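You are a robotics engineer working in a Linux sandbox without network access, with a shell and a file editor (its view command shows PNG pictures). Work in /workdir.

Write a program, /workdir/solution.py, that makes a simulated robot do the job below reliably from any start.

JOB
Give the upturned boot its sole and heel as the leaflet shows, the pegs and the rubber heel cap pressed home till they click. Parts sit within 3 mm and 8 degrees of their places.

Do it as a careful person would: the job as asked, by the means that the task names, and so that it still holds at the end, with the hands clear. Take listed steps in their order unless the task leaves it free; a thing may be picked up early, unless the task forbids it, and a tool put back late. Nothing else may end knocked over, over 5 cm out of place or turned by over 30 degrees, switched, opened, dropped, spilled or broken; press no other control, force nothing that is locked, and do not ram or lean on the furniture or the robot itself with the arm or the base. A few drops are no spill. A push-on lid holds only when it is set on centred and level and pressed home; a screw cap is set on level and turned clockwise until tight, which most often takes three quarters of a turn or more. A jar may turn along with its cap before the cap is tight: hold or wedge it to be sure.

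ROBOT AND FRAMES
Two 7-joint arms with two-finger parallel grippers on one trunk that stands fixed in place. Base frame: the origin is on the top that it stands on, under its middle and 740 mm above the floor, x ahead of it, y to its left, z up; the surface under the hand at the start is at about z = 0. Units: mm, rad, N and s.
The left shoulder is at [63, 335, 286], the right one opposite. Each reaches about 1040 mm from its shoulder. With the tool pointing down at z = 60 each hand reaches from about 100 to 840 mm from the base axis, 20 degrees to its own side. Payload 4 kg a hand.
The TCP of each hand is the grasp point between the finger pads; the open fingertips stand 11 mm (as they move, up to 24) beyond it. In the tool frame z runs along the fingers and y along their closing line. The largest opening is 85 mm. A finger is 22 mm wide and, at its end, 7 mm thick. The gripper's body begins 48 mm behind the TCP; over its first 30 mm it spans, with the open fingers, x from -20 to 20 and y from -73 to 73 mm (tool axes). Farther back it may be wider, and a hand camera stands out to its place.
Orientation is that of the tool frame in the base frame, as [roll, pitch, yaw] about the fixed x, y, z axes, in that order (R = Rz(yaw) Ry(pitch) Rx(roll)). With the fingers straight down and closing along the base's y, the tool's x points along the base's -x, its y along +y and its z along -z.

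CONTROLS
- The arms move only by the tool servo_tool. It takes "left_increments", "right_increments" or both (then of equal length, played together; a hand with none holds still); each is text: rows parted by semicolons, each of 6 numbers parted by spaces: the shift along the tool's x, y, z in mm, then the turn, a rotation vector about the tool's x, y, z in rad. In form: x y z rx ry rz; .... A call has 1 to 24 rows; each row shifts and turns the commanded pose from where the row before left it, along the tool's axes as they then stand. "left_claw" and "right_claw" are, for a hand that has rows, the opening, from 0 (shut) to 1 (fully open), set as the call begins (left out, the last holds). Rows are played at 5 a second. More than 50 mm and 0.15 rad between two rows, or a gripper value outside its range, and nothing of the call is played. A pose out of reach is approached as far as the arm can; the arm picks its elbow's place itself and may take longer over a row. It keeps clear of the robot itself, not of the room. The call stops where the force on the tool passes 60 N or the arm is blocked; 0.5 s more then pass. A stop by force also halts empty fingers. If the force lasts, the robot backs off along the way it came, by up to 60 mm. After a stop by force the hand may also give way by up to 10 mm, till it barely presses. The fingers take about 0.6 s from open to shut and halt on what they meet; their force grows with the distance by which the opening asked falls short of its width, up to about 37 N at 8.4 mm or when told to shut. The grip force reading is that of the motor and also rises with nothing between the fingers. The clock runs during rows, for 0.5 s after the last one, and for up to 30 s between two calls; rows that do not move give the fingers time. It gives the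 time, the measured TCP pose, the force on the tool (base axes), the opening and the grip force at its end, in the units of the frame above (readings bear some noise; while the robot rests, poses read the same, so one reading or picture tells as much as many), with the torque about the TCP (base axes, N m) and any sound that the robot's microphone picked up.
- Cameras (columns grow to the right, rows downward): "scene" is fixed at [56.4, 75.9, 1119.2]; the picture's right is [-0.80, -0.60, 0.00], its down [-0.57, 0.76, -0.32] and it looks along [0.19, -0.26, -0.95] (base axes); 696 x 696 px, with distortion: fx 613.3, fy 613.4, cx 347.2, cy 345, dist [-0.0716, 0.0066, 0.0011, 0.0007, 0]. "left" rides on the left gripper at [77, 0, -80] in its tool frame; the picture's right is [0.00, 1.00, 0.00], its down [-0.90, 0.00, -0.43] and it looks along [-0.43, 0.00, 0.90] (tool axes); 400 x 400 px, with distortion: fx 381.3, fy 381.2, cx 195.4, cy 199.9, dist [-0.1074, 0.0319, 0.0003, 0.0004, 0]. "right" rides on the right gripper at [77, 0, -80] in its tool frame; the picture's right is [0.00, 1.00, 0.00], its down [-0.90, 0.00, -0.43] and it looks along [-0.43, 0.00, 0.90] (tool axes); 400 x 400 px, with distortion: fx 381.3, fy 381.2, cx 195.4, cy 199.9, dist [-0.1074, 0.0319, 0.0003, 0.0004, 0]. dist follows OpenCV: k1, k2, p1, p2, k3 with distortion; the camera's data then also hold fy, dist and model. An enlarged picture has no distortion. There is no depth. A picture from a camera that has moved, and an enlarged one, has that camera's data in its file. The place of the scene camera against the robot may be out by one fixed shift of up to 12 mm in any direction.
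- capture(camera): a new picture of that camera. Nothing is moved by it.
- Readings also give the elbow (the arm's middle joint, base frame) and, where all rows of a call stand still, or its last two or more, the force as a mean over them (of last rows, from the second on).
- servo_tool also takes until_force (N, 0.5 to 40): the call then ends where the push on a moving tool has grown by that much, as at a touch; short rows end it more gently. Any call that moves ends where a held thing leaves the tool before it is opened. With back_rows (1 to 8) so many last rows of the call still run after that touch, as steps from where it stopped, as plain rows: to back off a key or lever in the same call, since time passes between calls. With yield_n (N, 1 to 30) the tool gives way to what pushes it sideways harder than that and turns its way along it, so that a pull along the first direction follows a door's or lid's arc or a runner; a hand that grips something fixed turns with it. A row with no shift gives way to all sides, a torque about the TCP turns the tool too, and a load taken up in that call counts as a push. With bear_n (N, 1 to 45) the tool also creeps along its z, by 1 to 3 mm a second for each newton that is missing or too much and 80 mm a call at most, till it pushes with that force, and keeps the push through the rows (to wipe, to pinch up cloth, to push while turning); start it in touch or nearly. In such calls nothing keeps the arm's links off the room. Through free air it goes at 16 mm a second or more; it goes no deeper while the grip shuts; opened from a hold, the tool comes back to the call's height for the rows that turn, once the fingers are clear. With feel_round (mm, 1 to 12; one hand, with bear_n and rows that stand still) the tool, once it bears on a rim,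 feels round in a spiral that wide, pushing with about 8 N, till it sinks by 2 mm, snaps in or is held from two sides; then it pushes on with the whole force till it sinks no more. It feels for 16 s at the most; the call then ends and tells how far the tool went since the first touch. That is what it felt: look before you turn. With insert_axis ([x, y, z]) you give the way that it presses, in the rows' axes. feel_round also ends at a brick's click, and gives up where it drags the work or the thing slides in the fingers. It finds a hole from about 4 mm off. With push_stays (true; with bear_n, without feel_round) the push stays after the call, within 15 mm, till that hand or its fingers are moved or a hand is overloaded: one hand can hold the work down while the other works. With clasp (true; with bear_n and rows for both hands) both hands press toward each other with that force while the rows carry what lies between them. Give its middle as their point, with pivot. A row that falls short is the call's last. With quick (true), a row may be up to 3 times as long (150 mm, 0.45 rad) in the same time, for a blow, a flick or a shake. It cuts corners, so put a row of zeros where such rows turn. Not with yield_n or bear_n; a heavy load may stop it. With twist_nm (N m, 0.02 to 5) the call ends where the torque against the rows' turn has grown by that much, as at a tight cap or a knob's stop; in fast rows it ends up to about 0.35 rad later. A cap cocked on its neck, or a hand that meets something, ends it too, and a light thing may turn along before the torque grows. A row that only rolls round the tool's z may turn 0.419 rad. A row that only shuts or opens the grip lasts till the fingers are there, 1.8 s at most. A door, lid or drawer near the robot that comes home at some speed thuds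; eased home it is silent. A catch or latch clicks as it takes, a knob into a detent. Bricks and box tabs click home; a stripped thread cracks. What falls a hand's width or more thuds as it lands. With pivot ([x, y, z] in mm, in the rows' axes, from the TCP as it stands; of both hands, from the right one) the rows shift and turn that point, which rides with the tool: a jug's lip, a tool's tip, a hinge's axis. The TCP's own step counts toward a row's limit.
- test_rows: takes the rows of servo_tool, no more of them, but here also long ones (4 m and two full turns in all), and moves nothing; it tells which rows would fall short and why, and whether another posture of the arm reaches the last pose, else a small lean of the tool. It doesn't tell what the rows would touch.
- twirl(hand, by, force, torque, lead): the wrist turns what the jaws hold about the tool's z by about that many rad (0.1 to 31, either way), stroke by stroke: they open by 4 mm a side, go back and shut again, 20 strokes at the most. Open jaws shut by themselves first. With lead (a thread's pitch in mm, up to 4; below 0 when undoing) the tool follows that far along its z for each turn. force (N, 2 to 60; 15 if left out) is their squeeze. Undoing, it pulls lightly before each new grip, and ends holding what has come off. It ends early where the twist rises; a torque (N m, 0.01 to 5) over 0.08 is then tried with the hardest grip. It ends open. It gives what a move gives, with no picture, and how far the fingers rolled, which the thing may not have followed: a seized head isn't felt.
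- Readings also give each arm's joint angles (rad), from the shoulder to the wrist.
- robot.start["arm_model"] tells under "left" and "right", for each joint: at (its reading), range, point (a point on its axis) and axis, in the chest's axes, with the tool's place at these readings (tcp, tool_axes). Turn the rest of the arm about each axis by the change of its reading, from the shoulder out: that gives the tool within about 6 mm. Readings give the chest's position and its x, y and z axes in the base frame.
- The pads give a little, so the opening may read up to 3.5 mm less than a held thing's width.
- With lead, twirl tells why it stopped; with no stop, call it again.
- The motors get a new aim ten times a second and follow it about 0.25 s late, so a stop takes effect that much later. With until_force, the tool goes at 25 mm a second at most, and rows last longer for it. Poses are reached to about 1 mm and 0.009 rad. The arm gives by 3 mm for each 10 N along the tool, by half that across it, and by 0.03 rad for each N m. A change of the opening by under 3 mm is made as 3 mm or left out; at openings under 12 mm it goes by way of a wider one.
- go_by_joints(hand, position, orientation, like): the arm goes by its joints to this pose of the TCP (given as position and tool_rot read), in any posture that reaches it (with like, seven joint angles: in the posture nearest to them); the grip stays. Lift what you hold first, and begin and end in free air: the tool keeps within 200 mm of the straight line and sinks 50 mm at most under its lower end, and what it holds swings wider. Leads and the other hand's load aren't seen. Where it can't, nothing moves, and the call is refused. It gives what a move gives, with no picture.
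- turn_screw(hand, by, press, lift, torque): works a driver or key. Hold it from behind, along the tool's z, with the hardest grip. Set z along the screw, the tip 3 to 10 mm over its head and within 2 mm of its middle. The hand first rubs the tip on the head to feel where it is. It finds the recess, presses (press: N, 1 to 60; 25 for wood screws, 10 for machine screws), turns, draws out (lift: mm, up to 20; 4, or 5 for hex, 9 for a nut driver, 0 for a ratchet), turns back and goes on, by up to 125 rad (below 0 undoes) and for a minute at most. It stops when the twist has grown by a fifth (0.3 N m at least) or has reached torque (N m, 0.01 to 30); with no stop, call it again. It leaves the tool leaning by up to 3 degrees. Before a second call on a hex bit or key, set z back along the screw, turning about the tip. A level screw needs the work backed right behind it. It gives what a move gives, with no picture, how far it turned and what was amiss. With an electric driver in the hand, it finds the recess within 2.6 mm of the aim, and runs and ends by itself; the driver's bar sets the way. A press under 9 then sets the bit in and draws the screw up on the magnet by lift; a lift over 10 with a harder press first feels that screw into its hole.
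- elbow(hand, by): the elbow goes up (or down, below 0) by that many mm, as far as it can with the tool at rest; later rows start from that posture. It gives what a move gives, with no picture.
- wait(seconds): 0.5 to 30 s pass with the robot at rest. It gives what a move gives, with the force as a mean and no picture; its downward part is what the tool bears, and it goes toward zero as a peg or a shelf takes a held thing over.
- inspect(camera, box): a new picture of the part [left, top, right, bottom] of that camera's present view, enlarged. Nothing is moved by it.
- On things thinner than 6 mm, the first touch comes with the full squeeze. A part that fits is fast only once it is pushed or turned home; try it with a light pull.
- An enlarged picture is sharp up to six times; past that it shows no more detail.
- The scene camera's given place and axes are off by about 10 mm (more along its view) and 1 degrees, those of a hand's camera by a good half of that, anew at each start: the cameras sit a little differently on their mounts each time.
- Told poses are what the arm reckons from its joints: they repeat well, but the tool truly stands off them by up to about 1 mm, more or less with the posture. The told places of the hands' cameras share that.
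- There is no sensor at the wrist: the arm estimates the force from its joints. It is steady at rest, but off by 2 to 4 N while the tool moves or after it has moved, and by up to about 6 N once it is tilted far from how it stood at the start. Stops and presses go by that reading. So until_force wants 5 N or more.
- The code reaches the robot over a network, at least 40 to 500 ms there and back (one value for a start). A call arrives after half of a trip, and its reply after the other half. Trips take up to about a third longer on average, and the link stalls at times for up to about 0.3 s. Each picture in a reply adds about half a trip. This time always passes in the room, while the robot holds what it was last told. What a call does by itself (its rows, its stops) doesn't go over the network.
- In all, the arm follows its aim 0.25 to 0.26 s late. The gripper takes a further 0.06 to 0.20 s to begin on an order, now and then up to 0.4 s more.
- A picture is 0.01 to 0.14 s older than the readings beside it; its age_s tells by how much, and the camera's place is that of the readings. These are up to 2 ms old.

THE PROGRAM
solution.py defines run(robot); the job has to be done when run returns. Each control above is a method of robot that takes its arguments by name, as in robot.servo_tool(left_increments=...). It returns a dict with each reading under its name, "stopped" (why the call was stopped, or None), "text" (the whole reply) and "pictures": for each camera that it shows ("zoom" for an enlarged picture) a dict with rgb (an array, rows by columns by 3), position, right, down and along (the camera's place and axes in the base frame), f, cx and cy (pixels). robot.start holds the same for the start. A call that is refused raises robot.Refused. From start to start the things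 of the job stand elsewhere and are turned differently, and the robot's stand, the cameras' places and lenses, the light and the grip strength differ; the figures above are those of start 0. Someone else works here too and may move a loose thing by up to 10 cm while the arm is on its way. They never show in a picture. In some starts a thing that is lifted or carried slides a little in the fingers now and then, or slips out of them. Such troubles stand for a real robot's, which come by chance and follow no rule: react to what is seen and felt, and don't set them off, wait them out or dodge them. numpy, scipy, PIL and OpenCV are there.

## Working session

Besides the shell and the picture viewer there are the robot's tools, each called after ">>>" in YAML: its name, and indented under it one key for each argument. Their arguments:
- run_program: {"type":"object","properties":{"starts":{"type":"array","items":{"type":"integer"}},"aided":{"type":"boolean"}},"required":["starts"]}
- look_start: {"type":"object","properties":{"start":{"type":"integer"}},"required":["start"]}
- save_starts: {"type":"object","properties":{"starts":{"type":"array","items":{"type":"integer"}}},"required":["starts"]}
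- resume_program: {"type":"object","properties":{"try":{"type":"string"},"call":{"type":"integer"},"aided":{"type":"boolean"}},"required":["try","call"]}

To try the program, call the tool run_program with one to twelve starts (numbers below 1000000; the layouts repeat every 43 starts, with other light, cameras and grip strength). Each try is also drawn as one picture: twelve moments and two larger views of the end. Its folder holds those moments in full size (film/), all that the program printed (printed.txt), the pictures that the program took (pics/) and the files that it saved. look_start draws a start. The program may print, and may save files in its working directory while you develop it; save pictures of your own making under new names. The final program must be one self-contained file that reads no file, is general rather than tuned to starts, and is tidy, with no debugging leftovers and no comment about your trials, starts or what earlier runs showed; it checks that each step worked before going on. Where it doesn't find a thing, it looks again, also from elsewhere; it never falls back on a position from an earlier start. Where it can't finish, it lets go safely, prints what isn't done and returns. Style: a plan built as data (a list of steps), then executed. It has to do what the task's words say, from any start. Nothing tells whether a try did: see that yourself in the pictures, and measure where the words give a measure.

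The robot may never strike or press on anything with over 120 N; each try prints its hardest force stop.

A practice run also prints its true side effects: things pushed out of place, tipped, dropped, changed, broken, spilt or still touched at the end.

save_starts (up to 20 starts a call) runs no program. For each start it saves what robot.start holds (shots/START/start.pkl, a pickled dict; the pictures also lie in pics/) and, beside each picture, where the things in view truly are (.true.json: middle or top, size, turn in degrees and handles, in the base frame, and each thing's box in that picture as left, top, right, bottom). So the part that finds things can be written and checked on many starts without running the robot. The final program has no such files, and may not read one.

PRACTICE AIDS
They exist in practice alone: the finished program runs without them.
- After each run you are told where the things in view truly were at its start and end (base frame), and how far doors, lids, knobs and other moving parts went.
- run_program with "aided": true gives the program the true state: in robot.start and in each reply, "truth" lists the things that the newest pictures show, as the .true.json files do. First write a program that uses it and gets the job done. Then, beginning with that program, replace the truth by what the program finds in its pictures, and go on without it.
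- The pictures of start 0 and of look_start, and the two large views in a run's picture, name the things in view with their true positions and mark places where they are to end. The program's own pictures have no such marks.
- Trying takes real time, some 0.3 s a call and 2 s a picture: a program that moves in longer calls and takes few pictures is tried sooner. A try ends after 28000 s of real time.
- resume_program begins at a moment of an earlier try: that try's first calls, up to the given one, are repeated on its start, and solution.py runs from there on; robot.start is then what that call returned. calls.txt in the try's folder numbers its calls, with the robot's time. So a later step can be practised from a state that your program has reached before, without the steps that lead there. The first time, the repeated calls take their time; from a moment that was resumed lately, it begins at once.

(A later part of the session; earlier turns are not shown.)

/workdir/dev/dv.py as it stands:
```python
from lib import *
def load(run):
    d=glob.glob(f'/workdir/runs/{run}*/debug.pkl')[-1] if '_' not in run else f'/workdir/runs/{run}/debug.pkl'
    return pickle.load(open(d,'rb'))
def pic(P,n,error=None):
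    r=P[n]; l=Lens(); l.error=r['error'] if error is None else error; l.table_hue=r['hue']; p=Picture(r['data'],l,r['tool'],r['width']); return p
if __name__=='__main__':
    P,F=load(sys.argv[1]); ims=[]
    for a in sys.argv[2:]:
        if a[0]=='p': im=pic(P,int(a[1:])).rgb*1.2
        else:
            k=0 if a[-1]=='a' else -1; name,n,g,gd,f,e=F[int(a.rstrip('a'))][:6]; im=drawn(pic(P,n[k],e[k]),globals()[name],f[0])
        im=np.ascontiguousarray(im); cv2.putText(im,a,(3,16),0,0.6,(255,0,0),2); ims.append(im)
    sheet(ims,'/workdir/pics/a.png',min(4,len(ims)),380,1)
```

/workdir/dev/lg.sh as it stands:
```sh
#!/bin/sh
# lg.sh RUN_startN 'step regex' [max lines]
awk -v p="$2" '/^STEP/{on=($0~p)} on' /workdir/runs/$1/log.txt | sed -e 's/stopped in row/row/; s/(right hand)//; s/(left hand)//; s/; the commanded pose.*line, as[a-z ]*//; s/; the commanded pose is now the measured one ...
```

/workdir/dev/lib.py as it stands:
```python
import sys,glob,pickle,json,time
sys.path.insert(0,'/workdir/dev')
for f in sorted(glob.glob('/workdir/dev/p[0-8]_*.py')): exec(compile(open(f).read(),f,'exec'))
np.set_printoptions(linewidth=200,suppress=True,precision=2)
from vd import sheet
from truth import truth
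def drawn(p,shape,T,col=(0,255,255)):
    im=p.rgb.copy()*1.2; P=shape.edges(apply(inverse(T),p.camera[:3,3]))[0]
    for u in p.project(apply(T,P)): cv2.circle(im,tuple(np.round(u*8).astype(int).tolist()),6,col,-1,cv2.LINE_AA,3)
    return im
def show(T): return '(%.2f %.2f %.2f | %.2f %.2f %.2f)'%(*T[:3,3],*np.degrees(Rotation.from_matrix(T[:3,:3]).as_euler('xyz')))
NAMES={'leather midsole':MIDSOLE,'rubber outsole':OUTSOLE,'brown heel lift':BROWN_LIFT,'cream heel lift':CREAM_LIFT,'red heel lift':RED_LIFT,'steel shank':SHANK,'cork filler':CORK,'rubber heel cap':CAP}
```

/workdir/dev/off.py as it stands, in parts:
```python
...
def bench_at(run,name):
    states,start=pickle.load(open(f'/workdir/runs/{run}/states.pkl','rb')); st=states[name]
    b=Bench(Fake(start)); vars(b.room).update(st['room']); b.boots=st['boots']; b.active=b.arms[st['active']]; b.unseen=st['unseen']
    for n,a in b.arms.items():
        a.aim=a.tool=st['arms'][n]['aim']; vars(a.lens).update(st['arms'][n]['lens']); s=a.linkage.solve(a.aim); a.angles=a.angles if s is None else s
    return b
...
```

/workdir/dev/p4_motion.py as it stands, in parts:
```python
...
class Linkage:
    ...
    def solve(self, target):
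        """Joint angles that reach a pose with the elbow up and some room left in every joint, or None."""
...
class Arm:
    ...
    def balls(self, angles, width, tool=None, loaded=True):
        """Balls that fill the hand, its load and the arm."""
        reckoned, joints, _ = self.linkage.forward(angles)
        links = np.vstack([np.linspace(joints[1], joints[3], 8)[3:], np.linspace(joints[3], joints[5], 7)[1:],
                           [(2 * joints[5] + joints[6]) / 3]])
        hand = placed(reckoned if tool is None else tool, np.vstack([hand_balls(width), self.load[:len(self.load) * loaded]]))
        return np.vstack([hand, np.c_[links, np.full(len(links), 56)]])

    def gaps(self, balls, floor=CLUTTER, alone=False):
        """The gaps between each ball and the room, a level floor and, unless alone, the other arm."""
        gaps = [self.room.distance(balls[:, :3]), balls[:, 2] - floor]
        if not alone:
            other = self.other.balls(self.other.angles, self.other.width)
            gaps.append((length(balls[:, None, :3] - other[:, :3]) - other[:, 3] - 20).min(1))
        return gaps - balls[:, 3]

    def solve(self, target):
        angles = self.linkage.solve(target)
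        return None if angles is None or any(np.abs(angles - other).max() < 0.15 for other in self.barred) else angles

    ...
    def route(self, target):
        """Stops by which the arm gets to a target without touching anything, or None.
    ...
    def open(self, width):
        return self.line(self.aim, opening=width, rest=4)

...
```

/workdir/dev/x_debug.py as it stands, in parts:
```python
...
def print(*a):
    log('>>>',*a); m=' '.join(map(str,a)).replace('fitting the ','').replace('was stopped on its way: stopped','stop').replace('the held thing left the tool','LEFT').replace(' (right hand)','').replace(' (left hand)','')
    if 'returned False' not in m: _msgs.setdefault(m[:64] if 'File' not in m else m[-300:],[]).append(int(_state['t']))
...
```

View /workdir/pics/a.png

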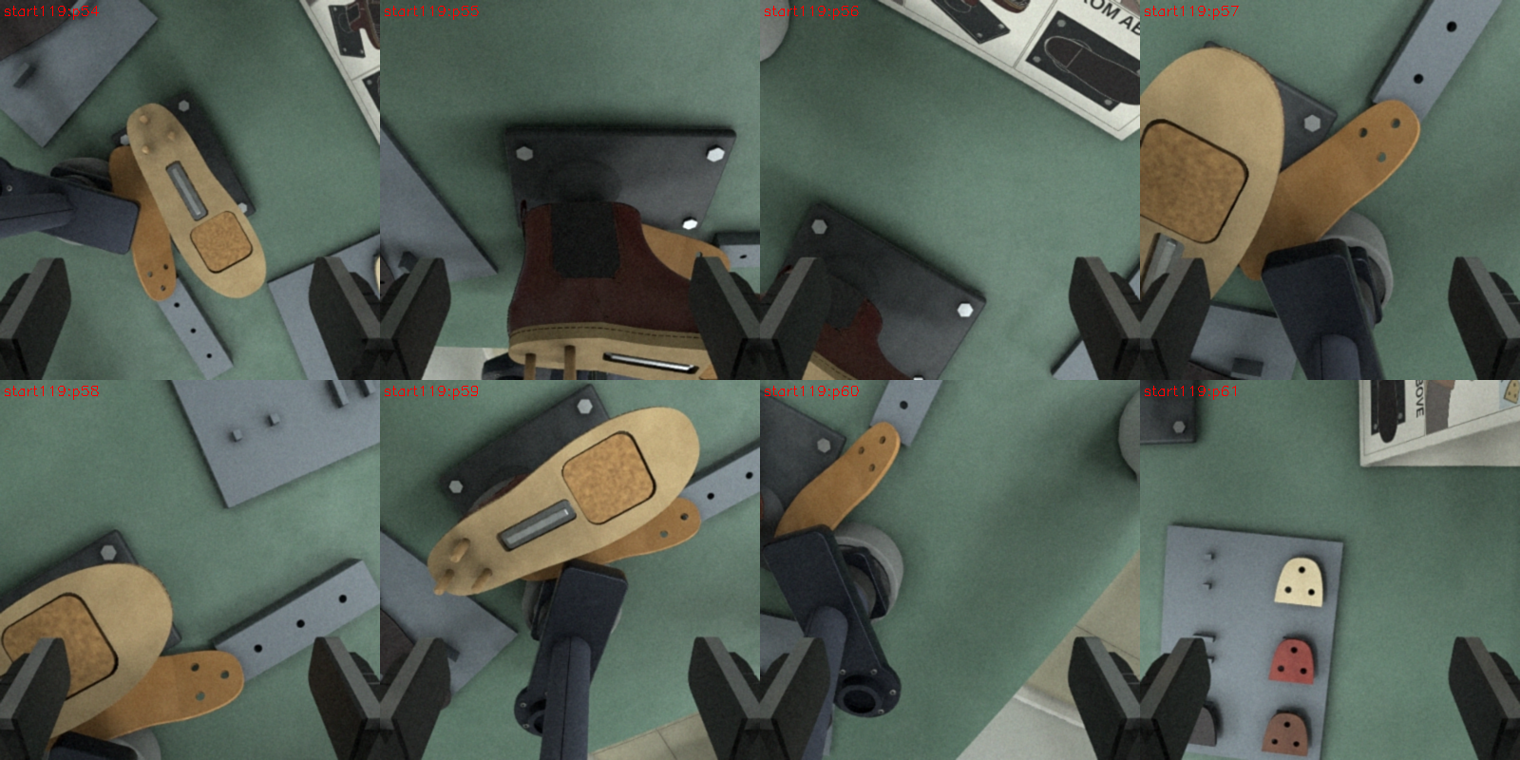

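```bash
cd /workdir; dev/lg.sh 071_start119 'peg 3' 32 200;  sed -n 498,522p runs/071_start119/log.txt | cut -c1-170; dev/lg.sh 071_start93 'leather midsole' 36 200; cat dev/off.py; cat dev/x_debug.py
```

```text
STEP peg 3 call 79
 l travel t221 #80 [ 163.5 -108. 172.2] err [-0.52 -0.28 0.18 0.08 -0.18 -0.31] w14.8/0 F[1. 1. 0.] 
 l line t223 #81 [ 163.5 -108. 172.2] err [-0.51 -0.07 0.29 -0.12 -0.18 0.07] w85.2/0 F[ 1. 0. -0.] {'opening': 85.0} 
 fit21 PEG_BLOCK p[25] (168.18 -126.94 -0.28 | 0.00 0.06 136.16) sup 0.99 moved [-0.31 0.11 -0.28 0.01 0.06 -1.84]
 fit22 PEG_BLOCK p[26] (168.19 -126.87 -0.56 | -0.03 0.39 136.17) sup 0.99 moved [ 0.13 -0.04 -0.28 -0.03 0.34 0.01]
 grip left (-0.00 -0.00 38.60 | 180.00 0.00 150.00) pitch 0 cost 0.0 side 1 cpu 1.6
 l travel t228 #84 [ 196.6 -154.2 87.3] err [ 0.01 -0.01 0.22 -0.25 0.19 -0.26] w85.2/0 F[ 2. 1. -2.] 
 l line t230 #85 [ 196.6 -154.2 87.3] err [-0.15 -0.17 0.02 -0.25 0.19 -0.26] w14.8/0 F[ 2. 1. -2.] {'opening': 15.0} 
 fit23 PEG p[27] (197.05 -154.66 3.68 | 0.19 0.27 136.17) sup 1.00 moved [-0.13 -0.01 -0.04 0.22 -0.12 0. ]
 l line t233 #87 [ 197. -154.3 66.3] err [-0.21 0.33 0.08 -0.01 0.18 -0.26] w14.8/0 F[ 1. -0. 0.] u15 
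 l line t235 #88 [ 197. -154.4 42.3] err [ 0.6 0.29 -0.01 -0.01 0.18 -0.26] w14.8/0 F[2. 0. 0.] u8 
 l line t237 #89 [ 197. -154.4 42.3] err [ 0.63 0.19 -0.01 -0.01 0.18 -0.26] w6.0/42 F[2. 0. 0.] {'opening': 0.0} 
 l line t239 #90 [ 197. -154.4 87.3] err [-0.32 0.23 -0.42 -0. 0.24 -0.26] w6.0/42 F[ 2. -0. -0.] 
 fit24 PEG p[28] (196.86 -153.58 49.23 | 0.07 0.28 136.17) sup 1.00 moved [ 0.07 -0.18 0.16 -0.15 -0.05 -0. ]
 route left None cpu 2.0
 l travel t239 #91 [ 64.5 100.7 201.2] err [286.2 13.83 115.08 -0.03 0.25 13.8 ] w6.0/42 F[ 2. -0. -0.] 
>>> peg 3: the left arm has no free way
 l line t246 #93 [ 197. -154.4 122.3] err [-0.44 0.3 0.08 -0. 0.24 -0.26] w6.0/42 F[ 1. 1. -1.] u15 
 fit25 PEG p[29] (196.82 -153.55 83.65 | 0.05 0.33 136.17) sup 1.00 moved [-0.07 0.01 -0.09 -0.01 0.06 -0. ]
 route left None cpu 2.0
 l travel t246 #94 [ 64.4 100.7 201.3] err [286.35 13.88 80.46 0.02 0.29 13.8 ] w6.0/42 F[ 1. 1. -1.] 
>>> peg 3: the left arm has no free way
 fit26 PEG p[30] (196.82 -153.33 83.43 | 0.06 0.34 136.17) sup 1.00 moved [-0.07 0.07 -0.12 0.03 0.06 0. ]
>>> peg 3: set_down
 l travel t254 #97 [ 196.9 -155.1 102.4] err [-0.03 0.13 -0.15 0.15 -0.01 0.01] w6.0/43 F[ 0. 1. -0.] 
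 l line t258 #98 [ 196.9 -155.1 42.4] err [ 0.8 0.48 -0.04 0.15 -0.01 0.01] w6.0/42 F[0. 2. 2.] u7 
 l line t260 #99 [ 196.9 -155.1 42.4] err [ 0.8 0.48 -0.14 0.15 -0.01 0.01] w14.8/0 F[0. 2. 2.] {'opening': 15.0} 
 l line t261 #100 [ 197. -154.4 109.8] err [ 0.34 0.48 -0.45 0.15 0.05 0.01] w14.8/0 F[ 1. 0. -0.] 
>>> peg 3: attempt returned False
 l travel t271 #102 [ 91.7 94.7 211.8] err [ 0.14 0.25 0.62 0.02 -0. 0.05] w14.8/0 F[1. 2. 0.] 
 l line t274 #103 [ 91.7 94.7 211.8] err [ 0.02 0.18 0.58 0.02 -0. 0.05] w85.2/0 F[1. 2. 0.] {'opening': 85.0} 
 l travel t279 #106 [ 220.3 -148.8 108.5] err [-0.59 0.05 0.4 0.1 0.11 -0.04] w85.2/0 F[-1. 2. -1.] 
  grip left (5.00 -0.16 20.15 | 180.00 0.00 180.00) pitch 0 cost 1.5 side 1 cpu 0.3
  r travel t2088 #682 [ 440. -330.  660.] err [ 0.5   0.5   0.03 -0.   -0.12  0.04] w85.2/0 F[-1.  2. -2.]   
   route left 9 cpu 2.5
  l travel t2113 #691 [  77.6 -123.6   67.2] err [-0.35  0.38  0.48 -0.02 -0.12  0.27] w84.8/0 F[ 1. -0. -2.]   
  l line t2115 #692 [  77.6 -123.6   67.2] err [ 0.74  0.05  0.35 -0.02 -0.12  0.15] w56.0/0 F[ 1.  0. -2.] {'opening': 56.1}  
   fit125 MIDSOLE p[177, 178] (76.31 -125.18 0.03 | 0.45 -1.17 88.65) sup 0.96 moved [ 1.63  0.82  0.2  -0.12  0.43  0.29]
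  l line t2117 #694 [  76.9 -121.1   46.1] err [-0.19  0.32  0.46  0.02 -0.03  0.04] w56.0/0 F[-0.  0.  0.] {'until_force': 15.0}  
  l line t2120 #695 [  76.7 -120.6   22.1] err [ 0.4   0.03  0.25  0.02 -0.03  0.15] w56.0/0 F[ 0.  1. -1.] {'until_force': 8.0}  
  l line t2122 #696 [  76.7 -120.6   22.1] err [ 0.3   0.13 -0.05  0.02 -0.03  0.04] w48.8/44 F[ 0.  1. -0.] {'opening': 27.1}  
  l line t2123 #697 [  76.7 -120.6   32.1] err [ 0.1  -0.17  0.26  0.02 -0.03  0.04] w48.8/43 F[ 0.  2. -1.]   
  l line t2125 #698 [  91.7 -146.6   45.1] err [-0.4  -0.55 -0.04  0.02 -0.03  0.04] w48.8/44 F[ 0.  0. -2.] {'until_force': 15.0}  
  l line t2127 #699 [  91.7 -146.6   67.1] err [ 0.01  0.24 -0.24  0.02 -0.03  0.04] w48.8/44 F[ 2.  2. -2.]   
   fit126 MIDSOLE p[179] (90.97 -151.08 45.07 | 0.42 -0.67 88.66) sup 0.99 moved [-0.12  0.23 -0.85 -0.03  0.51  0.  ]
   route left None cpu 1.2
  l travel t2127 #700 [ 67.5  97.9 211.5] err [-188.7  -155.7   145.89   -2.24    0.19 -133.68] w48.8/44 F[ 2.  2. -2.]   
>>> leather midsole: the left arm has no free way
>>> leather midsole: set_down
   route left 5 cpu 0.4
   route left 5 cpu 0.4
  l travel t2145 #706 [  70.  -180.    81.4] err [-0.01  0.36 -0.14 -0.21 -0.17  0.05] w48.8/44 F[ 2.  1. -2.]   
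  l line t2149 #707 [  70.  -180.    21.4] err [ 0.03 -0.14 -0.04 -0.21 -0.17 -0.06] w48.8/43 F[2. 0. 0.] {'until_force': 7.0}  
  l line t2151 #708 [  70.  -180.    21.4] err [ 0.03 -0.14 -0.04  0.21  0.11 -0.06] w58.4/0 F[ 2.  0. -0.] {'opening': 57.8}  
  l line t2153 #709 [  70.  -180.    88.9] err [-0.16 -0.26  0.16  0.21  0.11 -0.06] w58.4/0 F[ 1. -1. -0.]   
  l line t2156 #710 [  70.  -180.   148.9] err [ 0.43  0.32 -0.44  0.09  0.17 -0.06] w58.4/0 F[ 0. -0.  0.] {'until_force': 10.0}  
>>> Not done: leather midsole, rubber outsole, brown heel lift, cream heel lift, red heel lift, alignment of the soles, rubber heel cap.
STEP leather midsole call 147
 r travel t328 #148 [190.8 132.9 201. ] err [-0.18 -0.22 0.14 0.13 -0. -0.25] w50.7/0 F[-0. -2. 0.] 
 r line t330 #149 [190.8 132.9 201. ] err [-0.42 -0.26 0.16 0.09 -0. -0.15] w84.8/0 F[-0. -2. 0.] {'opening': 85.0} 
 fit39 MIDSOLE p[43] (257.43 190.13 -1.00 | 0.17 -2.06 -152.50) sup 1.00 moved [-1.06 -0.23 0.76 0.12 -2.06 -2.5 ]
 fit40 MIDSOLE p[44] (257.37 190.09 -0.62 | 0.26 -1.95 -152.49) sup 1.00 moved [0.11 0.01 0.24 0.1 0.11 0.01]
 grip right (13.34 0.02 21.23 | 180.00 -10.00 180.00) pitch 10 cost 0.0 side 1 cpu 0.1
 r travel t334 #152 [240.5 181.6 67.1] err [-0.21 0.14 0.42 -0.14 -0.03 -0.23] w84.8/0 F[-2. 0. 1.] 
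 r line t336 #153 [240.5 181.6 67.1] err [-0.17 0.14 0.12 -0.14 -0.03 -0.23] w58.8/0 F[-2. 0. 1.] {'opening': 59.0} 
 fit41 MIDSOLE p[44, 45] (257.08 189.86 -0.26 | 0.21 -1.73 -152.45) sup 1.00 moved [ 0.42 0.13 0.03 -0.05 0.22 0.04]
 r line t338 #155 [242.7 182.5 46.3] err [-0.56 0.32 0.37 -0.19 -0.25 -0.2 ] w58.8/0 F[-0. -1. 1.] u15 
 r line t340 #156 [245.8 184. 22.6] err [-0.27 0.38 0.46 -0.19 -0.25 -0.2 ] w58.8/0 F[0. 1. 2.] u8 
 r line t342 #157 [245.8 184. 22.6] err [-0.19 0.16 -0.03 -0.08 -0.25 -0.2 ] w50.4/36 F[-1. 0. 1.] {'opening': 30.0} 
 r line t343 #158 [245.8 184. 32.6] err [-0.45 -0.16 0.54 -0.14 -0.25 -0.2 ] w50.4/36 F[ 1. -0. -2.] 
 r line t345 #159 [275.8 184. 45.6] err [ 0.23 0.17 0.13 -0.08 -0.25 -0.2 ] w50.4/36 F[-0. 1. 0.] u15 
 r line t346 #160 [275.8 184. 67.6] err [ 0.13 -0.15 -0.39 -0.14 -0.25 -0.2 ] w50.4/36 F[ 0. -0. -1.] 
 fit42 MIDSOLE p[46] (287.44 188.96 45.11 | 0.48 -1.39 -152.66) sup 1.00 moved [ 0.43 0.93 -0.5 0.2 0.33 -0.2 ]
 route right None cpu 2.0
 r travel t346 #161 [ 73.5 91.5 212.1] err [-100.94 208.43 128.95 -16.62 -1.22 106.26] w50.4/36 F[ 0. -0. -1.] 
>>> leather midsole: the right arm has no free way
 fit43 MIDSOLE p[47] (287.28 188.84 44.73 | 0.65 -1.45 -152.73) sup 0.99 moved [ 0.19 -0.09 0.19 0.17 -0.06 -0.07]
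 route right None cpu 1.7
 r travel t350 #163 [ 73.4 91.7 211.9] err [-101.45 208.71 128.54 -16.8 -1.1 106.3 ] w50.4/35 F[ 0. -0. -1.] 
>>> leather midsole: the right arm has no free way
 fit44 MIDSOLE p[48] (287.25 188.84 44.74 | 0.66 -1.41 -152.71) sup 1.00 moved [ 0.03 0.01 -0.04 0.01 0.04 0.02]
>>> leather midsole: set_down
 route right 6 cpu 0.3
 route right 6 cpu 0.3
 r travel t370 #171 [550. 60. 82.7] err [-0.28 0.11 -0.09 0.09 -0.03 -0.02] w50.4/36 F[0. 0. 1.] 
 r line t374 #172 [550. 60. 22.7] err [ 0.09 -0.4 -0.02 0.09 -0.03 -0.02] w50.4/36 F[-1. -0. 2.] u7 
 r line t376 #173 [550. 60. 22.7] err [-0.01 -0.4 -0.04 0.09 -0.03 -0.02] w59.9/0 F[-1. -0. 2.] {'opening': 59.4} 
 r line t377 #174 [549.5 48.3 89.1] err [-0.05 0.2 -0.17 0.09 -0.03 -0.02] w59.9/0 F[ 1. -1. -0.] 
>>> leather midsole: attempt returned False
 r travel t379 #175 [544. -25.9 199. ] err [ 0.07 0.2 -0.62 0.03 -0. 0. ] w59.9/0 F[-1. -2. -1.] 
 r line t381 #176 [544. -25.9 199. ] err [ 0.09 0.09 -0.19 0.03 -0. 0. ] w85.1/0 F[-1. -1. -1.] {'opening': 85.0} 
 fit45 MIDSOLE p[49] (551.10 73.81 -0.55 | 0.75 1.75 -92.74) sup 1.00 moved [-0.98 -1.96 -2.06 0.79 1.73 -2.75]
 fit46 MIDSOLE p[50] (551.16 73.77 0.07 | 0.73 1.96 -92.76) sup 1.00 moved [ 0.06 0.05 0.33 -0.02 0.21 -0.02]
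from dv import *
class Fake:
    class Refused(Exception): pass
    def __init__(s,start): s.start=start
def bench_at(run,name):
    states,start=pickle.load(open(f'/workdir/runs/{run}/states.pkl','rb')); st=states[name]
    b=Bench(Fake(start)); vars(b.room).update(st['room']); b.boots=st['boots']; b.active=b.arms[st['active']]; b.unseen=st['unseen']
    for n,a in b.arms.items():
        a.aim=a.tool=st['arms'][n]['aim']; vars(a.lens).update(st['arms'][n]['lens']); s=a.linkage.solve(a.aim); a.angles=a.angles if s is None else s
    return b
def put(a,tool,width=None):
    a.aim=a.tool=tool; a.angles=a.linkage.solve(tool); a.width=width or a.width


# ---- development harness
import warnings as _w; _w.simplefilter('ignore')
import pickle as _pk, time as _time, traceback as _tb, builtins as _bi
np.set_printoptions(linewidth=200, suppress=True, precision=2)
_log=open('log.txt','w'); _state={'t':0,'calls':0}; _sum=[]
def log(*a): _bi.print(*a,file=_log); _log.flush()
_msgs={}
def print(*a):
    log('>>>',*a); m=' '.join(map(str,a)).replace('fitting the ','').replace('was stopped on its way: stopped','stop').replace('the held thing left the tool','LEFT').replace(' (right hand)','').replace(' (left hand)','')
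    if 'returned False' not in m: _msgs.setdefault(m[:64] if 'File' not in m else m[-300:],[]).append(int(_state['t']))
def show(T): return '(%.2f %.2f %.2f | %.2f %.2f %.2f)'%(*T[:3,3],*np.degrees(Rotation.from_matrix(T[:3,:3]).as_euler('xyz')))
_NAME={id(v):k for k,v in list(globals().items()) if isinstance(v,(Plate,Peg))}
_pics=[]; _fits=[]; _rooms=[]
_pinit=Picture.__init__
def _init(self,data,lens,tool=None,width=None,*a,**k):
    _pinit(self,data,lens,tool,width,*a,**k); self.n=len(_pics)
    _pics.append(dict(data=data,tool=tool,width=width,error=lens.error.copy(),hue=lens.table_hue.copy()))
Picture.__init__=_init
_fit=fit
def fit(shape,picture,guess,guess_doubt,*a,**k):
    f=_fit(shape,picture,guess,guess_doubt,*a,**k)
    _fits.append((_NAME.get(id(shape)),[p.n for p in picture],guess,guess_doubt,tuple(f),[p.lens.error.copy() for p in picture],a[0] if a else 4))
    g=gap(guess@move(*shape.middle),f.pose@move(*shape.middle))
    log('   fit%d %s p%s %s sup %.2f moved %s'%(len(_fits)-1,_NAME.get(id(shape)),[p.n for p in picture],show(f.pose),f.support,g*[1,1,1,57.3,57.3,57.3]))
    return f
_call=Arm.call
def _c(self,control,**a):
    try: r=_call(self,control,**a)
    except Refusal as e:
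        print('refused'); log('  REFUSED',e,show(self.tool),self.angles,{k:np.round(v,2) for k,v in a.items() if k in ('position','orientation','like')}); raise
    self._last=(control,a,r); _state['t']=r['t']; _state['calls']+=1; return r
Arm.call=_c
def _wrap(name):
    f=getattr(Arm,name)
    def g(self,target,*a,**k):
        try: return f(self,target,*a,**k)
        finally:
            if hasattr(self,'_last'):
                c,aa,r=self._last; e=gap(target,self.tool)
                extra=' '.join(l for l in r['text'].split('\n') if not l.startswith(('left_','right_','left joints','right joints','chest','t:','stopped')))
                log('  %s %s t%.0f #%d %s err %s w%.1f/%.0f F%s %s %s %s'%(self.name[0],name,r['t'],_state['calls']+len(_pics)-2,target[:3,3].round(1),e*[1,1,1,57.3,57.3,57.3],self.width,r[self.name+'_grip_force'],np.round(r[self.name+'_ft_force']),{a:(round(float(b),1) if np.isscalar(b) else '') for a,b in k.items() if a!='rest'} or '',(r['stopped'] or '')[:150],extra))
    setattr(Arm,name,g)
_wrap('line'); _wrap('travel')
_route=Arm.route
def _ro(self,target):
    t=_time.time(); r=_route(self,target)
    if r is None or len(r)>3 or _time.time()-t>2: log('   route',self.name,r and len(r),'cpu %.1f'%(_time.time()-t))
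    if r is None: _pk.dump((dict(vars(self.room)),{a.name:(a.aim,a.angles,a.width,a.load) for a in (self,self.other)},self.name,target),open('noroute%d.pkl'%min(len(_rooms),3),'wb')); _rooms.append(0)
    return r
Arm.route=_ro
def _dumpstate(b,name):
    st=dict(call=_state['calls']+len(_pics)-2+_state.get('offset',0),room=dict(vars(b.room)),boots=b.boots,active=b.active.name,unseen=b.unseen,
        overviews=[(_pics[p.n]['data'],'left' if p.lens is b.left.lens else 'right',p.tool,p.width,p.clear.astype(np.float16)) for p in b.overviews],
        arms={n:dict(aim=a.aim,barred=a.barred,lens=dict(vars(a.lens))) for n,a in b.arms.items()})
    _states[name]=st; return st['call']
_states={}
_finit=Fitter.__init__
def _fi(self,bench,step):
    log('STEP',step.name,'call',_dumpstate(bench,step.name)); _finit(self,bench,step)
Fitter.__init__=_fi
def _fa(_f):
    def g(self):
        r=_f(self)
        if not r: print(self.step.name+': attempt returned False')
        return r
    return g
PLAN=[s._replace(work=_fa(s.work)) for s in PLAN]
_fin=Fitter.feel_in
def _fe(self,seat):
    p=_fin(self,seat); d=(p-seat)[:2,3]; log('  depth %.1f'%(seat[2,3]+self.step.entry-(self.arm.tool@self.held)[2,3]))
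    if length(d)>0: print(self.step.name+': probe %s'%d.round(1))
    return p
Fitter.feel_in=_fe
_cg=Fitter.choose_grip
def _cgw(self):
    t=_time.time(); out=_cg(self); log('  grip',out[0].name,show(out[1].tool),'pitch',out[1].pitch,'cost %.1f'%out[1].cost,'side',self.found.side,'cpu %.1f'%(_time.time()-t)); return out
Fitter.choose_grip=_cgw
for _n in ('set_down','press'):
    def _w(self,_f=getattr(Fitter,_n),_n=_n):
        print(self.step.name+': '+_n); return _f(self)
    setattr(Fitter,_n,_w)
class _Proxy:
    def __init__(s,robot,start): s._r=robot; s.start=start
    def __getattr__(s,k): return getattr(s._r,k)
def restore(robot,run,name):
    states,start=_pk.load(open(f'/workdir/runs/{run}/states.pkl','rb')); st=states[name]
    b=Bench(_Proxy(robot,start)); vars(b.room).update(st['room']); b.boots=st['boots']; b.active=b.arms[st['active']]; b.unseen=st['unseen']
    for n,a in b.arms.items():
        if n+'_position' in robot.start: a.read(robot.start)
        a.aim=st['arms'][n]['aim']; a.barred=st['arms'][n]['barred']; vars(a.lens).update(st['arms'][n]['lens'])
    for data,n,tool,width,clear in st['overviews']:
        p=Picture(data,b.arms[n].lens,tool,width); p.clear=np.float32(clear); b.overviews.append(p)
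    for a in b.arms.values(): a.call('wait',seconds=0.5)
    _state['start']=start
    return b,PLAN[[s.name for s in PLAN].index(name):]
def auto(robot,*runs):
    best=[]
    for run in runs:
        states,start=_pk.load(open(f'/workdir/runs/{run}/states.pkl','rb'))
        for name,st in states.items():
            best.append((sum(length(np.array(robot.start[n+'_position'])-st['arms'][n]['aim'][:3,3]) for n in ('left','right') if n+'_position' in robot.start),run,name))
    d,run,name=min(best); _bi.print(run,name,round(d,1))
    return restore(robot,run,name)
ATTEMPTS=7
_run=globals().get('experiment',run)
def run(robot):
    t=_time.time()
    try: _run(robot)
    except Exception: print(_tb.format_exc()[-700:])
    _pk.dump((_pics,_fits),open('debug.pkl','wb')); _pk.dump((_states,_state.get('start',dict(robot.start))),open('states.pkl','wb')); _bi.print(' | '.join('%s @%d%s'%(m,ts[0],'x%d'%len(ts) if len(ts)>1 else '') for m,ts in _msgs.items()))
```

```bash
cd /workdir/dev; cat dv.py; ls ../runs/071_start93/*.pkl ../runs/071_start119/*.pkl; cat > /tmp/nr.py <<'EOF'
from off import *
import sys,time
def loadnr(run,k):
    room,arms,name,target=pickle.load(open(f'/workdir/runs/{run}/noroute{k}.pkl','rb'))
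    b=bench_at(run,'peg 1'); vars(b.room).update(room)
    for n,(aim,ang,w,ld) in arms.items():
        a=b.arms[n]; a.aim=a.tool=aim; a.angles=ang; a.width=w; a.load=ld
    return b,b.arms[name],target
if __name__=='__main__':
  for run,k in (('071_start93',0),('071_start119',0),('071_start119',1),('071_start119',2),('071_start119',3)):
    try: b,a,t=loadnr(run,k)
    except FileNotFoundError: continue
    e=a.solve(t); print(run,k,a.name,'from',a.angles.round(2),'to',None if e is None else e.round(2), t[:3,3].round())
    for ang in (a.angles,e):
        if ang is None: continue
        g=a.gaps(a.balls(ang,a.width)); print('   gaps',g.min(1).round(),g.argmin(1), g.shape)
EOF
PYTHONPATH=. python3 /tmp/nr.py
```

```text
from lib import *
def load(run):
    d=glob.glob(f'/workdir/runs/{run}*/debug.pkl')[-1] if '_' not in run else f'/workdir/runs/{run}/debug.pkl'
    return pickle.load(open(d,'rb'))
def pic(P,n,error=None):
    r=P[n]; l=Lens(); l.error=r['error'] if error is None else error; l.table_hue=r['hue']; p=Picture(r['data'],l,r['tool'],r['width']); return p
if __name__=='__main__':
    P,F=load(sys.argv[1]); ims=[]
    for a in sys.argv[2:]:
        if a[0]=='p': im=pic(P,int(a[1:])).rgb*1.2
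        else:
            k=0 if a[-1]=='a' else -1; name,n,g,gd,f,e=F[int(a.rstrip('a'))][:6]; im=drawn(pic(P,n[k],e[k]),globals()[name],f[0])
        im=np.ascontiguousarray(im); cv2.putText(im,a,(3,16),0,0.6,(255,0,0),2); ims.append(im)
    sheet(ims,'/workdir/pics/a.png',min(4,len(ims)),380,1)
../runs/071_start119/debug.pkl
../runs/071_start119/noroute0.pkl
../runs/071_start119/noroute1.pkl
../runs/071_start119/noroute2.pkl
../runs/071_start119/noroute3.pkl
../runs/071_start119/states.pkl
../runs/071_start93/debug.pkl
../runs/071_start93/noroute0.pkl
../runs/071_start93/noroute1.pkl
../runs/071_start93/noroute2.pkl
../runs/071_start93/noroute3.pkl
../runs/071_start93/states.pklTraceback (most recent call last):
  File "/tmp/nr.py", line 1, in <module>
    from off import *
  File "/workdir/dev/off.py", line 1, in <module>
    from dv import *
  File "/workdir/dev/dv.py", line 1, in <module>
    from lib import *
  File "/workdir/dev/lib.py", line 3, in <module>
    for f in sorted(glob.glob('/workdir/dev/p[0-8]_*.py')): exec(compile(open(f).read(),f,'exec'))
                                                            ~~~~^^^^^^^^^^^^^^^^^^^^^^^^^^^^^^^^^^
  File "/workdir/dev/p1_geometry.py", line 9, in <module>
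    import cv2
ModuleNotFoundError: No module named 'cv2'
```

```bash
cd /workdir/dev; cat > /tmp/nr2.py <<'EOF'
import sys; sys.path.insert(0,'/tmp')
from nr import *
import off
_rng=np.random.default_rng
for run,k in (('071_start93',0),('071_start119',0),('071_start119',2),('071_start119',3)):
    b,a,t=loadnr(run,k); print(run,k,'other',a.other.aim[:3,3].round(),a.other.angles.round(2))
    res=[]
    for s in range(1,9):
        np.random.default_rng=lambda x,s=s:_rng(s)
        t0=time.time(); r=a.route(t); res.append((r and len(r),round(time.time()-t0,1)))
    print('  ',res)
    e=a.solve(t)
    for u in np.linspace(0,1,6):
        ang=a.angles+(e-a.angles)*u; g=a.gaps(a.balls(ang,a.width)); print('     gaps',g.min(1).round(),g.argmin(1))
EOF
PYTHONPATH=.:$PYTHONPATH python3 /tmp/nr2.py; grep -n " l travel" ../runs/071_start93/log.txt | tail -22 | cut -c1-100
```

```text
071_start93 0 other [321. 260. 330.] [ 0.35 -0.09  0.09  1.87  0.    1.36  0.  ]
   [(4, 0.3), (None, 2.2), (4, 0.5), (None, 1.7), (6, 0.5), (8, 0.6), (3, 0.2), (4, 1.1)]
     gaps [16.  3.  0.] [29 28 69]
     gaps [-17.  36.  29.] [42 28 70]
     gaps [-20.  66.  47.] [43 28 25]
     gaps [ 3. 95. 86.] [35 58 25]
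     gaps [  1. 122. 123.] [32 58 25]
     gaps [ 19. 147. 126.] [17 58 25]
071_start119 0 other [  60. -730.  400.] [-1.52  0.08  0.06  1.5  -0.    1.39  0.  ]
   [(6, 1.0), (4, 0.2), (None, 1.7), (None, 2.1), (4, 1.3), (None, 1.7), (7, 1.6), (4, 0.3)]
     gaps [ 48.   5. 116.] [36 28 46]
     gaps [ 47.  44. 125.] [16 28 46]
     gaps [ 20.  76. 157.] [16 28 46]
     gaps [ 15.  99. 199.] [ 1 28 25]
     gaps [  5. 113. 242.] [11 28 25]
     gaps [  7. 119. 296.] [40 28 25]
071_start119 2 other [260. -16. 400.] [ 1.    0.08 -0.06  1.5   0.01  1.39 -0.  ]
   [(7, 1.1), (11, 1.4), (4, 0.6), (6, 2.0), (8, 1.3), (7, 1.2), (5, 0.6), (6, 0.9)]
     gaps [ 42. 211.  75.] [17  1 26]
     gaps [ 29. 219.  16.] [27  4 26]
     gaps [ 48. 221. -38.] [28  4 25]
     gaps [ 48. 221. -90.] [28  0 39]
     gaps [ 48. 220. -52.] [28  0 38]
     gaps [ 48. 222.  20.] [28  1 37]
071_start119 3 other [ 440. -330.  660.] [ 0.03 -0.15  0.02  1.05  0.01  1.55 -0.  ]
   [(None, 1.3), (None, 1.6), (None, 1.6), (None, 1.6), (None, 1.8), (None, 1.7), (None, 1.4), (None, 1.6)]
     gaps [ 1.  2. 80.] [43 29 69]
     gaps [-13.  48. 103.] [47 29 69]
     gaps [-10.  86. 145.] [51 29 69]
     gaps [-42. 116. 197.] [23 29 69]
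     gaps [-23. 136. 250.] [26 29 70]
     gaps [ 20. 147. 305.] [17 28 70]
8:  l travel t41 #10 [197.5  62.7 267.8] err [-0.45  0.34  0.03 -0.   -0.31 -0.09] w85.1/0 F[-3. -1.
10:  l travel t44 #12 [145.   81.4 289.5] err [-0.1   0.23 -0.01 -0.14 -0.09 -0.12] w85.1/0 F[-2. -2
12:  l travel t48 #14 [ 99.2  71.9 203.5] err [ 0.26 -0.49  0.02  0.09 -0.11  0.2 ] w85.1/0 F[ 0.  1
14:  l travel t50 #16 [123.7  77.8 205.7] err [-0.71 -0.29  0.02  0.06  0.21 -0.21] w85.1/0 F[-2. -2
16:  l travel t65 #18 [ 93.   66.7 203.7] err [-0.26  0.49 -0.2  -0.09 -0.11  0.07] w85.1/0 F[ 1. -2
18:  l travel t73 #20 [320.8 260.  330. ] err [ 0.12 -0.32 -0.3  -0.21  0.   -0.22] w85.1/0 F[-2.  0
59:  l travel t184 #63 [ 107.3 -145.7   87.2] err [-0.5   0.11  0.82  0.25  0.04 -0.25] w85.1/0 F[-1
67:  l travel t203 #73 [ 88.8  94.1 201.2] err [-0.21 -0.31  0.55  0.01 -0.16  0.19] w5.9/34 F[-2. -
80:  l travel t221 #83 [ 101.8 -129.9  188. ] err [ 0.49  0.44 -0.07  0.03 -0.29 -0.03] w14.8/0 F[-0
85:  l travel t227 #87 [ 139.9 -165.2   87.6] err [-0.88  0.04  0.43 -0.03  0.04  0.03] w84.8/0 F[-1
94:  l travel t246 #98 [ 64.9 101.1 200.2] err [ 0.16  0.09  0.39 -0.03  0.08  0.19] w5.9/34 F[-0.  
104:  l travel t262 #107 [256.7 -55.  141.2] err [-0.81  0.2   0.2   0.2  -0.    0.03] w14.8/0 F[-0.
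109:  l travel t266 #111 [269.1 -70.6  84. ] err [ 0.1  -0.29  0.35 -0.02  0.03 -0.1 ] w84.8/0 F[-1.
117:  l travel t281 #120 [109.8  56.7 193. ] err [-0.27  0.46 -0.54  0.18  0.06  0.08] w12.0/36 F[ 1
125:  l travel t291 #127 [320.8 260.  330. ] err [ 0.19 -0.45 -0.7  -0.21 -0.    0.18] w20.7/0 F[-1.
212:  l travel t452 #204 [-161.2   85.3  209.6] err [-0.13  0.    0.02 -0.16 -0.   -0.12] w20.7/0 F[
217:  l travel t457 #208 [-199.5   52.4   69.9] err [ 0.03 -0.02  0.53  0.18  0.08  0.01] w85.1/0 F[
227:  l travel t472 #217 [-158.    82.5  211.7] err [ 0.31  0.05  0.3  -0.15 -0.12  0.16] w73.9/0 F[
232:  l travel t477 #221 [-169.7   71.    72.5] err [ 0.25  0.4   0.15  0.06  0.04 -0.05] w84.8/0 F[
241:  l travel t502 #234 [119.1  45.8 214.2] err [ 0.22 -0.02  0.48  0.07  0.01 -0.15] w42.8/4 F[ 0.
256:  l travel t525 #247 [389.1 139.9 660. ] err [-0.34 -0.31 -0.94 -0.05 -0.12  0.02] w70.3/0 F[ 0.
275:  l travel t557 #265 [320.8 260.  330. ] err [-0.2  -0.34  0.5  -0.09 -0.11  0.07] w70.3/0 F[-1.
```

```bash
cd /workdir/dev; cat ed.py; grep -n "route(" p*.py; cat p1_geometry.py | sed -n 1,101p; cat x_exp.py
```

```text
def sub(f,a,b):
    import glob
    f=glob.glob(f'/workdir/dev/{f}*.py')[0]
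    s=open(f).read(); assert s.count(a)==1,(f,a,s.count(a)); open(f,'w').write(s.replace(a,b))
p4_motion.py:256:    def route(self, target):
p4_motion.py:308:        route = self.route(target)
p4_motion.py:384:            if self.route(tool):
p5_job.py:70:                if arm.route(tool) is None:
p5_job.py:97:            if idle.route(tool):
p5_job.py:120:            if near != (len(sightings) >= 3) or arm.posture(tool) is None or arm.route(tool) is None:
p7_steps.py:520:            if arm.route(raised(tool, 60)):
"""Gives the upturned boot its pegs, shank, filler, soles, heel lifts and heel cap.

The hands' cameras find each part by its colour and outline and measure its pose by its edges. Each part is measured
where it lies, again in the fingers, and once more on the boot. Lengths are in mm, poses are 4 x 4 matrices.
"""
from collections import Counter, namedtuple
from itertools import chain, product

import cv2
import numpy as np
from scipy.interpolate import CubicSpline
from scipy.linalg import block_diag
from scipy.ndimage import gaussian_filter1d
from scipy.optimize import least_squares
from scipy.spatial.transform import Rotation


# ---------------------------------------------------------------------------------------------------------- geometry

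UP = np.array([0.0, 0.0, 1.0])
DEGREE = np.pi / 180


def first(choice):
    return choice[0]


def length(vectors):
    return np.linalg.norm(vectors, axis=-1)


def unit(vectors):
    return np.asarray(vectors, float) / np.maximum(length(vectors), 1e-9)[..., None]


def turn(vector):
    """The rotation matrix of a rotation vector."""
    return cv2.Rodrigues(np.asarray(vector, float))[0]


def pose(rotation=np.eye(3), position=(0, 0, 0)):
    matrix = np.eye(4)
    matrix[:3, :3], matrix[:3, 3] = rotation, position
    return matrix


def move(x=0.0, y=0.0, z=0.0, roll=0.0, pitch=0.0, yaw=0.0):
    return pose(turn([0, 0, yaw]) @ turn([0, pitch, 0]) @ turn([roll, 0, 0]), (x, y, z))


def nudge(step):
    """The pose of a shift and a rotation vector."""
    return pose(turn(step[3:]), step[:3])


def inverse(frame):
    return pose(frame[:3, :3].T, -frame[:3, :3].T @ frame[:3, 3])


def apply(frame, points):
    return np.asarray(points, float) @ frame[:3, :3].T + frame[:3, 3]


def gap(start, end):
    """The shift and the rotation vector that lead from one pose to another, in the axes of the first."""
    between = inverse(start) @ end
    return np.r_[between[:3, 3], Rotation.from_matrix(between[:3, :3]).as_rotvec()]


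def raised(frame, height):
    return move(z=height) @ frame


def backed(tool, distance):
    return tool @ move(z=-distance)


def heading(frame):
    return np.arctan2(frame[1, 0], frame[0, 0])


def roll_pitch_yaw(frame):
    rest = turn(-heading(frame) * UP) @ frame[:3, :3]
    return np.array([np.arctan2(-rest[1, 2], rest[1, 1]), np.arctan2(-rest[2, 0], rest[0, 0]), heading(frame)])


def downward(yaw=0.0, pitch=0.0):
    """A tool that points down with its camera's side toward yaw; a positive pitch swings the fingers to that side."""
    return move(yaw=yaw, roll=np.pi) @ move(pitch=pitch)


def box_distance(points, low, high):
    """Signed distance of points from a box."""
    beyond = np.maximum(np.subtract(low, points), np.subtract(points, high))
    return length(np.maximum(beyond, 0)) + np.minimum(beyond.max(-1), 0)


def rod_distance(points, start, end):
    """Distance of points from a straight piece of line."""
    axis, offset = np.subtract(end, start), points - np.asarray(start, float)
    return length(offset - np.clip(offset @ axis / (axis @ axis), 0, 1)[..., None] * axis)
def experiment(robot):
    b,plan=restore(robot,'067_start42','peg 3')
    arm=b.left; _bi.print(arm.angles)
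    target=pose(Rotation.from_euler('xyz',[0.05,-1.56,0.73]).as_matrix(),np.array([334.39,92.96,191.93]))
    q0=arm.angles; q1=np.array([-0.03,1.1,-0.1,1.65,-0.82,1.79,2.8])
    def go(tool,like):
        try:
            arm.call("go_by_joints", hand='left', position=tool[:3,3].tolist(), orientation=roll_pitch_yaw(tool).tolist(), **({} if like is None else dict(like=like.tolist())))
            _bi.print('ok',like,arm.angles,_state['t']); return True
        except Refusal as e: _bi.print('refused',like); return False
    go(target,q1)
    for u in (0.25,0.5,0.7,0.85,1):
        q=q0+u*(q1-q0); go(arm.linkage.forward(q)[0],q)
        if u<1 and go(target,q1): break
    _bi.print('back'); 
    go(arm.linkage.forward(q0)[0],q0)
```

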